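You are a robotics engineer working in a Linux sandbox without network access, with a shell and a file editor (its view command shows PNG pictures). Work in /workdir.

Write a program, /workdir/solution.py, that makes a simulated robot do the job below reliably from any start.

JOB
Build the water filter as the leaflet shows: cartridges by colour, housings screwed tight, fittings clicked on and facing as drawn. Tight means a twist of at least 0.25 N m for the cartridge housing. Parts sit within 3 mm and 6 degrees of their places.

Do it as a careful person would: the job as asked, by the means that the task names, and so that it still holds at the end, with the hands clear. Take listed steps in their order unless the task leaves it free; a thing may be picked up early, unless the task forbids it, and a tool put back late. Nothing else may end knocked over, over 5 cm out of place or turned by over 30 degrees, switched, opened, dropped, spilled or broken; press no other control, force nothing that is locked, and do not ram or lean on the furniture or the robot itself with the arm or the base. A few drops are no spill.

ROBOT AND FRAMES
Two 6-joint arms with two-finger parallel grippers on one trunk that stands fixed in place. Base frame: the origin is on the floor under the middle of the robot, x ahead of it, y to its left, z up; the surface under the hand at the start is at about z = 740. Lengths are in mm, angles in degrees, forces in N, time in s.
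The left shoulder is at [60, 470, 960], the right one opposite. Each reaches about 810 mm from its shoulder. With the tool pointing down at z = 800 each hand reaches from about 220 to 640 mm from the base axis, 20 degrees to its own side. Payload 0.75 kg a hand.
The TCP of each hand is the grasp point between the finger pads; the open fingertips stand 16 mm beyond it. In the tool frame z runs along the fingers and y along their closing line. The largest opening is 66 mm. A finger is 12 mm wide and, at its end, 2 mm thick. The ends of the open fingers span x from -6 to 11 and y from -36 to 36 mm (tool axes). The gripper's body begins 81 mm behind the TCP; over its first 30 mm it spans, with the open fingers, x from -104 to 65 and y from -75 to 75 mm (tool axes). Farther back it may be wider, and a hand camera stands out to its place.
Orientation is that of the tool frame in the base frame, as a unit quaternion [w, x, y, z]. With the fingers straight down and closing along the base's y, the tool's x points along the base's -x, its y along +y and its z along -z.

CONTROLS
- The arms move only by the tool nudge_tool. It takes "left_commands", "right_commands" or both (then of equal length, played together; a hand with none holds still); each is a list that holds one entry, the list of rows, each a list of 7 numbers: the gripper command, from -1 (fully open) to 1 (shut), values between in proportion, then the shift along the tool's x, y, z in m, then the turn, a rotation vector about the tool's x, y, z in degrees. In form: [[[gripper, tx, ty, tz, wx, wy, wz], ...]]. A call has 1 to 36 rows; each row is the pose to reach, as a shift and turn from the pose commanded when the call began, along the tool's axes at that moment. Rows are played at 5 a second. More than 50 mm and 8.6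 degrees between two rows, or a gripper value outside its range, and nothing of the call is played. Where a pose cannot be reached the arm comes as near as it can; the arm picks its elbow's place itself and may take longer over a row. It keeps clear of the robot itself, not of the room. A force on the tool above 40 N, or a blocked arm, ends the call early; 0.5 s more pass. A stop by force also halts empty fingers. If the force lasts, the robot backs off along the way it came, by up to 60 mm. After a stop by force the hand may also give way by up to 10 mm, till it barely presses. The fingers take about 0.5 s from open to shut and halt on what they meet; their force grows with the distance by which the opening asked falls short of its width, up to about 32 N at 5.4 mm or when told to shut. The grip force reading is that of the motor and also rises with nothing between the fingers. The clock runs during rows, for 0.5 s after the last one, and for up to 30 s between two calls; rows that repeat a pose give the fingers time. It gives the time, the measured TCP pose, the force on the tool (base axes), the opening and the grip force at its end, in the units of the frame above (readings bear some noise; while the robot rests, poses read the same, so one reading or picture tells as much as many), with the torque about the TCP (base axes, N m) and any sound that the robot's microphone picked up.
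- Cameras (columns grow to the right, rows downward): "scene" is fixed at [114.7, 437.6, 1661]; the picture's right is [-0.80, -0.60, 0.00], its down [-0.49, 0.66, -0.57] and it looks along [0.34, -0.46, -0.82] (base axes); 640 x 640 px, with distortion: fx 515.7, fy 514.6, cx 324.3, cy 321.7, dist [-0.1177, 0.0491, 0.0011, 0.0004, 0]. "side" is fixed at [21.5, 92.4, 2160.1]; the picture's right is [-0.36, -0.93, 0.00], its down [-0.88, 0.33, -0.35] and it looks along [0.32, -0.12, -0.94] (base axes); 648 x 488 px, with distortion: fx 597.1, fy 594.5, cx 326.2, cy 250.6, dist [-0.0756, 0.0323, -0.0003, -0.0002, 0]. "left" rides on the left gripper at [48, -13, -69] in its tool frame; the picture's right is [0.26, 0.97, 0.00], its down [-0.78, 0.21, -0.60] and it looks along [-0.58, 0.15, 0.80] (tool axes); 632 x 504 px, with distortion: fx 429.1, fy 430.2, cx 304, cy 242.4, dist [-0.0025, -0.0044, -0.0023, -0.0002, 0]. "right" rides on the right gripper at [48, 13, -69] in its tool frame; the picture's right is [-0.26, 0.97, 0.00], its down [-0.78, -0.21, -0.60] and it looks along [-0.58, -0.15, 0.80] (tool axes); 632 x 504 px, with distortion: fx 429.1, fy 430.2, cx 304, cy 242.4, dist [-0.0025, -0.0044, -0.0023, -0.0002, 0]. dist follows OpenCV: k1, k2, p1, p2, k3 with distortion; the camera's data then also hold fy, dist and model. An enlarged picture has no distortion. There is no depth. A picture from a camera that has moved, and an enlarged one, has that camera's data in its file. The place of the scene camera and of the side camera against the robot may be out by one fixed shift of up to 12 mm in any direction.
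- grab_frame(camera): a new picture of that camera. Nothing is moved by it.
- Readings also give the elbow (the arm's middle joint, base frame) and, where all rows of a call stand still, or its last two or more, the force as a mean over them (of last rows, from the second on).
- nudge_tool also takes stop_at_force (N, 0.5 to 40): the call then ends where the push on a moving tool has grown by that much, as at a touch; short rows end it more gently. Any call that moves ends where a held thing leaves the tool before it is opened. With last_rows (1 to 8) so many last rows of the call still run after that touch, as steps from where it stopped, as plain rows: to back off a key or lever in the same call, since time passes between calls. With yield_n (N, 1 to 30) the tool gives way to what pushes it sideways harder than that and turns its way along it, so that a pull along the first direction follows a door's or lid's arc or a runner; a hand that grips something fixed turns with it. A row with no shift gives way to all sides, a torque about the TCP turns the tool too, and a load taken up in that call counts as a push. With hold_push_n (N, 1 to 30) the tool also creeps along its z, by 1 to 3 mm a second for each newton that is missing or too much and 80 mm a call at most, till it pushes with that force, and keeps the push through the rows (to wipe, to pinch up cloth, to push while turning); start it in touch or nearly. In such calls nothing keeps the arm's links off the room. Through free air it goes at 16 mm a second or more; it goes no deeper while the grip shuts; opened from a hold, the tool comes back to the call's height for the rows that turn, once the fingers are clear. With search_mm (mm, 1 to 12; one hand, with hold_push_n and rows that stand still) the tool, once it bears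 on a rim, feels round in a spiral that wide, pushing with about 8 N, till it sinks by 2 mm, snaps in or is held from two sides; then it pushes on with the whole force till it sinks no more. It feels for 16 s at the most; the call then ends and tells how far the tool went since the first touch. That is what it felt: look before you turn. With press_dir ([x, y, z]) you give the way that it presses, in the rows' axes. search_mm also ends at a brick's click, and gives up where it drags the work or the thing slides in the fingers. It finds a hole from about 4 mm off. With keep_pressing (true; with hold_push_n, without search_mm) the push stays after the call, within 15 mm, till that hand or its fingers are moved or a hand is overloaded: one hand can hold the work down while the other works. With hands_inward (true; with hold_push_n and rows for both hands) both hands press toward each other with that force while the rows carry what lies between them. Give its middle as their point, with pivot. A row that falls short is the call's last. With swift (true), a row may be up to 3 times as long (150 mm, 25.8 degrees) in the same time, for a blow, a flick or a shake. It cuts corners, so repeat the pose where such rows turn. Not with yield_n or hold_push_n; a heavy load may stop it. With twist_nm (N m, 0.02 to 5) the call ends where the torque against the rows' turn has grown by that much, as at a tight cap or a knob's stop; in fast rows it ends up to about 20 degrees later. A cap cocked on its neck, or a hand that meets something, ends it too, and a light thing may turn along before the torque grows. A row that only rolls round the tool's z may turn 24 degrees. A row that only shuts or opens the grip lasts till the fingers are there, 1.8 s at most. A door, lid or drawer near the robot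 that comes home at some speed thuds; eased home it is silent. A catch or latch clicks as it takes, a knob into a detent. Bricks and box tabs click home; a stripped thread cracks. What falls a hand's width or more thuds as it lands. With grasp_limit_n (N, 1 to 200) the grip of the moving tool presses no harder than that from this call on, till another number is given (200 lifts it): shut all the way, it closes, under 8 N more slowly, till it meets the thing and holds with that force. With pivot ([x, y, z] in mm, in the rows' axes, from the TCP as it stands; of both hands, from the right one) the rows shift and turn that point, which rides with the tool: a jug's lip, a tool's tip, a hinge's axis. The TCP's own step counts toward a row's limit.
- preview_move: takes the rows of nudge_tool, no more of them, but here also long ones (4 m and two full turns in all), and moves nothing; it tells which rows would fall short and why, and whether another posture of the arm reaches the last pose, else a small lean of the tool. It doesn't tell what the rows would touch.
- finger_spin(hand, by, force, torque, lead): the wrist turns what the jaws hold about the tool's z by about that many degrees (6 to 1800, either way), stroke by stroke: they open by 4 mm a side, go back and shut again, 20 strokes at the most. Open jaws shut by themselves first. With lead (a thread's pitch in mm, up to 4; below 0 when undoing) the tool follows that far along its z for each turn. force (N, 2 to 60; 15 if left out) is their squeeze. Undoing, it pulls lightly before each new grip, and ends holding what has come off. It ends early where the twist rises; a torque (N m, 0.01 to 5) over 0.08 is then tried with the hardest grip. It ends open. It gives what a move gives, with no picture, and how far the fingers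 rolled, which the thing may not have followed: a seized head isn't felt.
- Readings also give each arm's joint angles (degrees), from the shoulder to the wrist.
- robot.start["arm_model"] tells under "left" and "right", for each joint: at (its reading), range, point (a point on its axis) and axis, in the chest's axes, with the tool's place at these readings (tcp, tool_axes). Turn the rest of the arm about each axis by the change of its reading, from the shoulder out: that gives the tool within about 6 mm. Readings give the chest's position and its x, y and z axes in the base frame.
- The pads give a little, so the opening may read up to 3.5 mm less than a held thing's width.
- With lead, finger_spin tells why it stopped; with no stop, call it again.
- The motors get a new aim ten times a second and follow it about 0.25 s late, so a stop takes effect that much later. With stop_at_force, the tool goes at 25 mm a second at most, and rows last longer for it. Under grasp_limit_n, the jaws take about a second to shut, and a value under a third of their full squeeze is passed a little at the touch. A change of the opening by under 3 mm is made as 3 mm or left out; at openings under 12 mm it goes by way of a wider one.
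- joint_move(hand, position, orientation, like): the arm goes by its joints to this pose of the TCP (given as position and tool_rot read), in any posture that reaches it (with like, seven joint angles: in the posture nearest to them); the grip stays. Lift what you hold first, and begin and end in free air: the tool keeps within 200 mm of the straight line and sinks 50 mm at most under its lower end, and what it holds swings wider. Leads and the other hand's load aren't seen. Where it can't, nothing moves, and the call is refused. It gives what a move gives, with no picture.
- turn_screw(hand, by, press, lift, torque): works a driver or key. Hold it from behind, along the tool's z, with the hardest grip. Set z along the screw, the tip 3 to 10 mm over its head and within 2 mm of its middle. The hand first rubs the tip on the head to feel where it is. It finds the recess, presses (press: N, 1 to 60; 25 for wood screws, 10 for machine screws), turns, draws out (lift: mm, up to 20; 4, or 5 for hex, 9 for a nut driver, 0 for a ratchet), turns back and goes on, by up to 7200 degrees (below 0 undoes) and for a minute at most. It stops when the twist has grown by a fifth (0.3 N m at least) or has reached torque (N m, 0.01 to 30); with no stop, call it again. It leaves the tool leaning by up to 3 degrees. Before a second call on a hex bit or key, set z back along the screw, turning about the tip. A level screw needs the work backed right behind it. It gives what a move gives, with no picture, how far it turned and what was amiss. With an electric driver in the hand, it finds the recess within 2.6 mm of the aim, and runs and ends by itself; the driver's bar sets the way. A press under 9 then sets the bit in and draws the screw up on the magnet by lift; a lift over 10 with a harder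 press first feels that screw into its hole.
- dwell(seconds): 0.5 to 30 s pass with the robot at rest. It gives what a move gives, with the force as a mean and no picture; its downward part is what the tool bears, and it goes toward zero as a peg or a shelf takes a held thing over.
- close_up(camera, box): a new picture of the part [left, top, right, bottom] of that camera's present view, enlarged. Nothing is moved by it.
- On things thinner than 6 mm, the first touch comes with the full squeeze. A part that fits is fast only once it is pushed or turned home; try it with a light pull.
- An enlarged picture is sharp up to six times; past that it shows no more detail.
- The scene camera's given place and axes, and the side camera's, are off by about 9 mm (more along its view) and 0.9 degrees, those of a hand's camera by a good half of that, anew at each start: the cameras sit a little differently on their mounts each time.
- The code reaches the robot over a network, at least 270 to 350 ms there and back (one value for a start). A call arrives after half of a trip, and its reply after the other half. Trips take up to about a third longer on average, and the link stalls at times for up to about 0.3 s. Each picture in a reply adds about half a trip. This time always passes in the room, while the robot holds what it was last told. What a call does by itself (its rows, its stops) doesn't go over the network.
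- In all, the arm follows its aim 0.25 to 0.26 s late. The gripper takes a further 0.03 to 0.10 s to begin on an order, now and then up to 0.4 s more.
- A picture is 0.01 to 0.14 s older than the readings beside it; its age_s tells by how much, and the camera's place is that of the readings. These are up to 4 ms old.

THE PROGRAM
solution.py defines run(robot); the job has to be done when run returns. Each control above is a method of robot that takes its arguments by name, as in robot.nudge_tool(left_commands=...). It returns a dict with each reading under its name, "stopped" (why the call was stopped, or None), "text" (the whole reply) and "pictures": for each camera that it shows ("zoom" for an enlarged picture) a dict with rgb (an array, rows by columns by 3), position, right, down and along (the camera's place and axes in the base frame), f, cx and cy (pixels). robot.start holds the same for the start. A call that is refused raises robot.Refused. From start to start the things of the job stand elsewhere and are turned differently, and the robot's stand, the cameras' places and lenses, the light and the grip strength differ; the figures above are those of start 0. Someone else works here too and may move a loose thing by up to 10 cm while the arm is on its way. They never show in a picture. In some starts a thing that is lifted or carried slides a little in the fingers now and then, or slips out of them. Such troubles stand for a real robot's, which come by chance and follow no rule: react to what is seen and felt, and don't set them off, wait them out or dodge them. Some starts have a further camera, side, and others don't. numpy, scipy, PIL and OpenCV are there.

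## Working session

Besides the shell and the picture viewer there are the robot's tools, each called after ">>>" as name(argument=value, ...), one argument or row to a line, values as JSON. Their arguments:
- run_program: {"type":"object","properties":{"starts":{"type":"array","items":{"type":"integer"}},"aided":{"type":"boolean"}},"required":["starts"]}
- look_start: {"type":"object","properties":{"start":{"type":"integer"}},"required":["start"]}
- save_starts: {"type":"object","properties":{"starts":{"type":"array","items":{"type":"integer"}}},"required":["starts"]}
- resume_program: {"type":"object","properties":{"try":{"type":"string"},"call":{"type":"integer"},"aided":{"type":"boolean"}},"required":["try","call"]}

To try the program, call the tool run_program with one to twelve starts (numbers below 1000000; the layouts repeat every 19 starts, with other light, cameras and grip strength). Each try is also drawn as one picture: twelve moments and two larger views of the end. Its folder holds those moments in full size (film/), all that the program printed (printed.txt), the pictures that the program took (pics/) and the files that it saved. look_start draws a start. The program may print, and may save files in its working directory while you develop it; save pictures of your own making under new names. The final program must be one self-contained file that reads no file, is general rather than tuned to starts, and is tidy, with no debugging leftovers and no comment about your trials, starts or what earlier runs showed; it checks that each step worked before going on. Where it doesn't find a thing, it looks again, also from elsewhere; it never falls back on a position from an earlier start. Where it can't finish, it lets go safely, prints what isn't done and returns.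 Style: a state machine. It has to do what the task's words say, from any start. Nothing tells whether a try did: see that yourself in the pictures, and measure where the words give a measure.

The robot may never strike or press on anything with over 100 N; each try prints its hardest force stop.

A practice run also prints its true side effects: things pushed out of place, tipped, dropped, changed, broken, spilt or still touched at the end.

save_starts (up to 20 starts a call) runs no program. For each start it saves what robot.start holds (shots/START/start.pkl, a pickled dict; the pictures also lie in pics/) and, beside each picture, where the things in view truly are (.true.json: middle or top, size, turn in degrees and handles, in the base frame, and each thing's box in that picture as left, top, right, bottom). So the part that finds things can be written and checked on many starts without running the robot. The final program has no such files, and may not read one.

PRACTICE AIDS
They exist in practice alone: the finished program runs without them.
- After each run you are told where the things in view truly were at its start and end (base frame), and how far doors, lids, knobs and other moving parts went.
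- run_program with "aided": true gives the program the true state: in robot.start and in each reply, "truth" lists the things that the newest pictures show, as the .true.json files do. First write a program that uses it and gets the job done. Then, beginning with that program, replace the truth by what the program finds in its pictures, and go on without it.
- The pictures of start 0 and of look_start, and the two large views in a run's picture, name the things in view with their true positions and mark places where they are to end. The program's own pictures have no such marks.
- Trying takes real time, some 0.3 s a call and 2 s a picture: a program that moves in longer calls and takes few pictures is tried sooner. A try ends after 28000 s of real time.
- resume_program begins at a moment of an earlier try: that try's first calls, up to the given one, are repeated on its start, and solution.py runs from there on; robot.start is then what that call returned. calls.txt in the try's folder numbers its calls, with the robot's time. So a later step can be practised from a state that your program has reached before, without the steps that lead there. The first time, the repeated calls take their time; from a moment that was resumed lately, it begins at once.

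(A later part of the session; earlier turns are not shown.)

```bash
cd /workdir; cat src/c_parts.py src/g_calibration.py
```

```text
# ---------------------------------------------------------------- the kit

DECK = 30.0
STATIONS = {"sediment": -84.0, "carbon": 0.0, "resin": 84.0}
WRAPS = {"sediment": "pale", "carbon": "black", "resin": "orange"}
INLET, GAUGE_PIN, TAP_PIN, CAP_PIN = (-152, 30), (-152, -30), (152, 30), (152, -30)


def pin(radius, low, high, bevel=0.8):
    return [(0, low), (radius, low), (radius, high - bevel), (radius - bevel, high), (0, high)]


def base_shape():
    shape = Shape(4.0)
    for name, x in STATIONS.items():
        shape.lathe(pin(21.2, 0, 14.6), "grey", pose([x, 0, DECK]))
        shape.lathe(pin(6.27, 14.6, 30.8, 1.2), "grey", pose([x, 0, DECK]))
        shape.patch([(x + a, b, DECK + 0.2) for a, b in ((-20.1, -50), (20.1, -50), (20.1, -35.8), (-20.1, -35.8))],
                    WRAPS[name])
    shape.lathe(pin(6.8, 0, 15.8), "brass", pose([*GAUGE_PIN, DECK]))
    shape.lathe(pin(10.35, 0, 14.8)[:-1] + [(6.15, 14.8), (6.15, 10)], "grey", pose([*INLET, DECK]), [4])
    for place in (TAP_PIN, CAP_PIN):
        shape.lathe(pin(6.8, 0, 23.8), "grey", pose([*place, DECK]))
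    for out, half, length in ((X, 179.6, 48), (-X, 179.6, 48), (Y, 57.6, 170), (-Y, 57.6, 170)):
        middle, along = out * (half - 5.3) + Z * (DECK - 5.3), np.cross(Z, out) * length
        shape.limb(middle - along, middle + along, (5.3, 5.3), "white", facing=out + Z * 0.8)
    shape.mark([(x, y, DECK) for x in range(-170, 171, 20) for y in (-29, 30, 46) if abs(x) < 135 or y > 40], "white")
    shape.solids.append(Hull([(x * (180 - cut), y * (58 - cut), z) for x in (1, -1) for y in (1, -1)
                              for cut, z in ((0.5, 0), (0.5, DECK - 5.5), (5.5, DECK))]))
    return shape.finish()


def cartridge_shape(colour):
    return (Shape().lathe([(6.8, 4), (6.8, 0), (17.4, 0), (18, 0.6), (18, 4.7), (0, 4.7)], "white", creases=[1])
            .lathe([(17.9, 4.7), (17.9, 80.1)], colour)
            .lathe([(0, 80.1), (18, 80.1), (18, 84.2), (17.4, 84.8), (6.8, 84.8), (6.8, 81)], "white", creases=[4])
            .finish())


def housing_shape():
    return (Shape(4.0).lathe([(21.6, 3), (21.6, 0), (26.9, 0), (27.7, 0.8), (27.7, 14), (0, 14)], "blue", creases=[1])
            .lathe([(27.7, 14), (25.3, 14), (25.3, 15)], "blue", creases=[1]).lathe([(25.3, 14), (25.3, 91.6)], "glass")
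            .lathe([(25.3, 90.6), (25.3, 91.6), (27.5, 91.6)], "blue", creases=[1])
            .lathe([(0, 91.6), (27.5, 91.6), (27.5, 106.9), (26, 110.4), (16, 112.2), (0, 113.2)], "blue").finish())


def gauge_shape():
    dial = pose([0, 0, 45], about(0, -90))
    return (Shape(2.5).lathe([(7.3, 3), (7.3, 0), (12.5, 0), (13, 0.5), (13, 17.2), (11.3, 17.2), (6.1, 27.5)],
                             "brass", creases=[1])
            .lathe([(0, -8), (20.9, -8), (20.9, 6.2), (19, 8.1), (0, 8.1)], "black", dial)
            .patch(apply(dial, round_z(*range(360, 0, -24)) * 19 - Z * 8.1), "dial").finish())


def elbow_shape():
    nozzle = pose([0, 0, 34], about(1, -90))
    return (Shape(2.0).lathe([(10.9, 3), (10.9, 0), (15, 0), (15.5, 0.5), (15.5, 37.7), (11.5, 43.9), (0, 43.9)],
                             "grey", creases=[1])
            .lathe([(8, 13), (8, 28), (0, 28)], "grey", nozzle)
            .lathe([(0, 28.1), (6.8, 28.1), (6.8, 31.8), (3.4, 31.8), (3.4, 29)], "blue", nozzle, [1, 3]).finish())


def faucet_shape():
    path = [(0, 32.6), (0, 96), (1.2, 103.1), (5.5, 112), (13.5, 119.9), (24.8, 124.4), (33, 124.8), (44, 124.8),
            (54.7, 123), (62.4, 114.9), (65, 107), (65, 84.6)]
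    return (Shape().lathe([(7.2, 3), (7.2, 0), (15.3, 0), (15.8, 0.5), (15.8, 28), (5.3, 32.6)], "chrome", creases=[1])
            .tube([(x, 0, z) for x, z in path], 5.3, "chrome")
            .lathe([(5.3, -1), (5.3, 0), (0, 0)], "chrome", pose([65, 0, 84.6], about(0, 180))).finish())


def leaflet_shape():
    card = [(0, 210, 0), (0, -210, 0), (150, -210, 268), (150, 210, 268)]
    shape = Shape(12.0).patch(card, "white")
    shape.solids.append(Hull(card + [(193, y, 0) for y in (210, -210)]))
    return shape.finish()


def rack_shape():
    shape = Shape(5.0).block((-70, 70), (-105, 105), (0, 16), "any")
    for y in (-75, -25, 25, 75):
        shape.lathe([(9, 16.1), (6.7, 16.1), (6.7, 14)], "any", pose([-45, y, 0]), [1])
        shape.mark([(-45, y, 16)], "dark")
    for y in (-68, 0, 68):
        shape.mark(about(2, np.arange(0, 360, 45))[..., 0] * 25 + [22.5, y, 27], "red")
    shape.solids.append(Hull.box((12, 33), (-102, 102), (16, 24)))
    return shape.finish()


SHAPES = {
    "leaflet": leaflet_shape(),
    "rack": rack_shape(),
    "base": base_shape(),
    **{name: cartridge_shape(colour) for name, colour in WRAPS.items()},
    "housing": housing_shape(),
    "gauge": gauge_shape(),
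    "elbow": elbow_shape(),
    "faucet": faucet_shape(),
    "seal": Shape().lathe([(21.9, 1), (21.9, 0), (27.7, 0), (27.7, 4.6), (21.9, 4.6), (21.9, 0), (23, 0)],
                          "red", bore=21.9).finish(),
    "plug": Shape(2.0).lathe([(0, 0), (5.6, 0), (6.2, 0.6), (6.2, 9.8), (11.4, 9.8), (11.4, 18.9), (10.4, 19.9),
                              (0, 19.9)], "green").finish(),
    "strainer": Shape(2.0).lathe([(0, 0), (5.2, 0), (5.8, 0.6), (5.8, 13.3)], "any")
    .lathe([(0, 13.3), (9.8, 13.3), (9.8, 21.4), (9.3, 21.9), (4.8, 21.9), (4.8, 17)], "yellow", creases=[4]).finish(),
    "cap": Shape(2.5).lathe([(7.3, 3), (7.3, 0), (14.5, 0), (14.5, 21.3), (11, 24.8), (0, 24.8)],
                            "blue", creases=[1]).finish(),
    "collar": Shape(2.5).lathe([(7.3, 4), (7.3, 0), (17.8, 0), (17.4, 9), (7.3, 9), (7.3, 5)],
                               "chrome", creases=[1, 2, 3, 4], bore=7.3).finish(),
    "stand": Shape().lathe([(0, 0), (35, 0), (35, 10.4), (6.7, 10.4), (6.7, 24.7), (0, 24.7)],
                           "chrome", creases=[2]).finish(),
}

ROUND = {*STATIONS, "housing", "seal", "plug", "strainer", "cap", "collar", "stand"}
FACING = {"gauge", "elbow", "faucet"}
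CLICKING = FACING | {"cap"}
COUNTS = {"seal": 3, "plug": 3, "housing": 3, "collar": 2}


def resting(kind, tilt=0.0, roll=0.0, height=0.0):
    """The pose, over the origin, of a thing that rests tipped so far on a top of that height."""
    T = pose(R=about(1, tilt) @ about(2, roll))
    return SHAPES[kind].lowered(shifted(T, -apply(T, SHAPES[kind].centre)), height)


# The ways in which a thing can rest: upright first, then as (tilt, roll).
TIPPED = {
    **{name: [(90, 0)] for name in STATIONS},
    "housing": [(90, 0), (180, 0)],
    "plug": [(90, 0), (62, 0), (180, 0)],
    "strainer": [(72, 0), (90, 0), (180, 0)],
    "cap": [(90, 0), (180, 0)],
    "gauge": [(96.2, 90), (96.2, -90)],
    "elbow": [(90, 105.8), (90, -105.8), (180, 0)],
    "faucet": [(96.4, 90), (96.4, -90)],
}
RESTS = {kind: [resting(kind, *way) for way in [(0, 0), *TIPPED.get(kind, [])]] for kind in SHAPES}
ON_STAND, STAND_PIN = pose(Z * 10.4), 14.3
LEANING = pose(Z * 1.8, about(1, 4.5))

OPEN = 66.0
TIP = np.array([3.0, 0, 16])
FINGER = np.array([(x, y, z) for z, xs, ys in (
    (16.3, (-1, 8), (0, 2)), (-30, (-17, 21), (4,)), (-30, (-9, 13), (25,)), (-47, (-24, 28), (5.5,)),
    (-47, (-20, 24), (28.5,)), (-73, (-24, 28), (8, 28.5))) for x in xs for y in ys])


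@lru_cache(None)
def fingers_shape(width):
    return Shape(solids=[Hull((FINGER + Y * width / 2) * [1, sign, 1]) for sign in (1, -1)]).finish()


@lru_cache(None)
def hand_shape(hand, width):
    side = 13 if hand == "right" else -13
    return Shape(solids=fingers_shape(width).solids + [
        Hull.box((-25, 24), (-76, 76), (-100, -73)),
        Hull([(x, side + y, z) for x, z in ((56, -66), (38, -79), (68, -83), (51, -96)) for y in (-13, 13)]),
        Hull.box((-40, 55), (-24, 24), (-135, -95)),
        Hull.box((-104, -40), (-26, 26), (-140, -95)),
        Cylinder(np.eye(4), 38, -220, -135)]).finish()


# ---------------------------------------------------------------- calibration

def viewpoints(arm, target, distances, tilts):
    """Joint readings at which the hand's camera sees a point just beyond the fingertips."""
    lens = arm.lens()
    sight = lens[:3, :3] @ unit([0, -0.25, 1])
    tilt, azimuth, roll, distance = (a.ravel() for a in np.meshgrid(
        tilts, np.arange(0, 360, 30), np.arange(0, 360, 30), distances))
    R = about(2, azimuth) @ about(1, 180 - tilt) @ about(2, roll) @ align(sight, Z)
    q = arm.joints(pose(target - R @ lens[:3, 3] - (R @ sight) * distance[:, None], R))
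    return q[joint_margin(q) > 6]


def solve_errors(arms, sights, base):
    """Fits the errors of the arms and the base's place to sights: {view: (base as seen, weight)}."""
    groups = []
    for hand in HANDS:
        views = [view for view in sights if view.arm is arms[hand]]
        if views:
            groups.append((arms[hand], views, np.array([view.q for view in views]),
                           *map(np.array, zip(*(sights[view] for view in views)))))

    def placed(x):
        return moved(base, np.r_[x[-3:-1], 0, 0, 0, x[-1]], base[:3, 3])

    def residuals(x):
        errors = dict(zip(HANDS, x[:36].reshape(2, 18)))
        rows = [x[:36] / np.tile(ERROR_SPREAD, 2), x[36:] / 30]
        for arm, _, q, seen, weight in groups:
            cameras = arm.tool_at(q, errors[arm.hand]) @ arm.lens(errors[arm.hand])
            rows.append((weight @ difference(cameras @ seen, placed(x), SHAPES["base"].centre)[..., None]).ravel())
        return np.concatenate(rows)

    start = np.r_[arms["left"].errors, arms["right"].errors, 0, 0, 0]
    result = least_squares(residuals, start, loss="soft_l1", f_scale=2.5, max_nfev=12)
    for hand, errors in zip(HANDS, result.x[:36].reshape(2, 18)):
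        arms[hand].errors = errors
    views = [view for group in groups for view in group[1]]
    return placed(result.x), dict(zip(views, norm(result.fun[39:].reshape(-1, 6))))


def sight_base(view, base, reach):
    """The base as one view shows it and the weight of that sight, or None."""
    shape = SHAPES["base"]
    view.pose = view.arm.camera_at(view.q)
    starts = [T for _, T in search([view], shape, base, reach, np.arange(-8, 9, 2))] if reach else [base]
    fit = best(fit_pose([view], shape, T, np.full(6, 0.02), reach=8) for T in starts)
    fit = fit_pose([view], shape, fit.pose, np.full(6, 0.001))
    if fit.quality < 0.62 or fit.seen < 0.25:
        return None
    spread = np.linalg.inv(fit.information + 1e-4 * np.eye(6)) + np.diag([0.25] * 3 + [0.08] * 3) ** 2
    return inverse(view.pose) @ fit.pose, np.linalg.cholesky(np.linalg.inv(spread)).T


def spot_base(views):
    """The rough pose of the base, from the first view that shows it clearly, or None."""
    shape, fits = SHAPES["base"], []
    for view in views:
        for score, T in Overhead([view]).candidates("base", 0, 3):
            if score > 0.2:
                fit = fit_pose([view], shape, search([view], shape, T, 15, range(-6, 7, 2))[0][1], np.full(6, 0.02), reach=8)
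                if fit.seen > 0.6 and fit.quality > 0.6:
                    fits.append(fit)
        if any(fit.quality > 0.76 for fit in fits):
            break
    return levelled(best(fits).pose, TABLE) if fits else None


def calibrate(arms, views, base):
    """Finds the errors of the arms from their views of the base; returns its pose and the good views."""
    shown = {view: len(Outline(view, SHAPES["base"], base)) for view in views}
    sights = {}
    for view in sorted(views, key=shown.get, reverse=True):
        known = sum(other.arm is view.arm for other in sights)
        sight = shown[view] > 100 and sight_base(view, base, 70 if known < 3 else 25)
        if sight:
            sights[view] = sight
            base, _ = solve_errors(arms, sights, base)
    for limit in (12, 7):
        sights = {view: sight for view in views if (sight := sight_base(view, base, 0))}
        if not sights:
            break
        base, misses = solve_errors(arms, sights, base)
        sights = {view: sight for view, sight in sights.items() if misses[view] < limit}
        base, _ = solve_errors(arms, sights, base)
    for view in views:
        view.pose = view.arm.camera_at(view.q)
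        view.screens = [(view.screens[0][0], view.arm.tool_at(view.q))]
    return base, list(sights)


def calibrate_scene(rig, base, others):
    """Finds from the base where the scene camera truly is; tells whether that has worked."""
    shape, stiffness = SHAPES["base"], np.array([0.004] * 3 + [1.2] * 3)
    view = rig.overlook(apply(base, shape.centre), 230)
    view.far = False
    fit = best(fit_pose([view], shape, T, stiffness, reach=8, anchor=base)
               for _, T in search([view], shape, base, 70, (-2, 0, 2)))
    others = [(other, fit.pose @ inverse(base) @ T) for other, T in others]
    fit = fit_pose([view], shape, fit.pose, stiffness, others, anchor=base)
    if fit.quality > 0.45:
        rig.scene.pose = base @ inverse(fit.pose) @ view.pose
    return fit.quality > 0.45
```

```bash
cd /workdir; ls; wc -l src/*.py; cat dev/build.sh
```

```text
__pycache__
dev
pics
runs
shots
solution.py
src
start0
v
   178 src/a_geometry.py
   244 src/b_shapes.py
   161 src/c_parts.py
   192 src/d_vision.py
   179 src/e_search.py
   227 src/f_arm.py
   105 src/g_calibration.py
   242 src/h_world.py
   218 src/i_planner.py
   465 src/j_skills.py
   379 src/k_job.py
  2590 total
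#!/bin/bash
# build.sh            -> final solution.py ; build.sh FILE.. -> sources + dev files
cd /workdir; cat src/*.py "$@" > solution.py; python3 -m py_compile solution.py && wc -l solution.py
```

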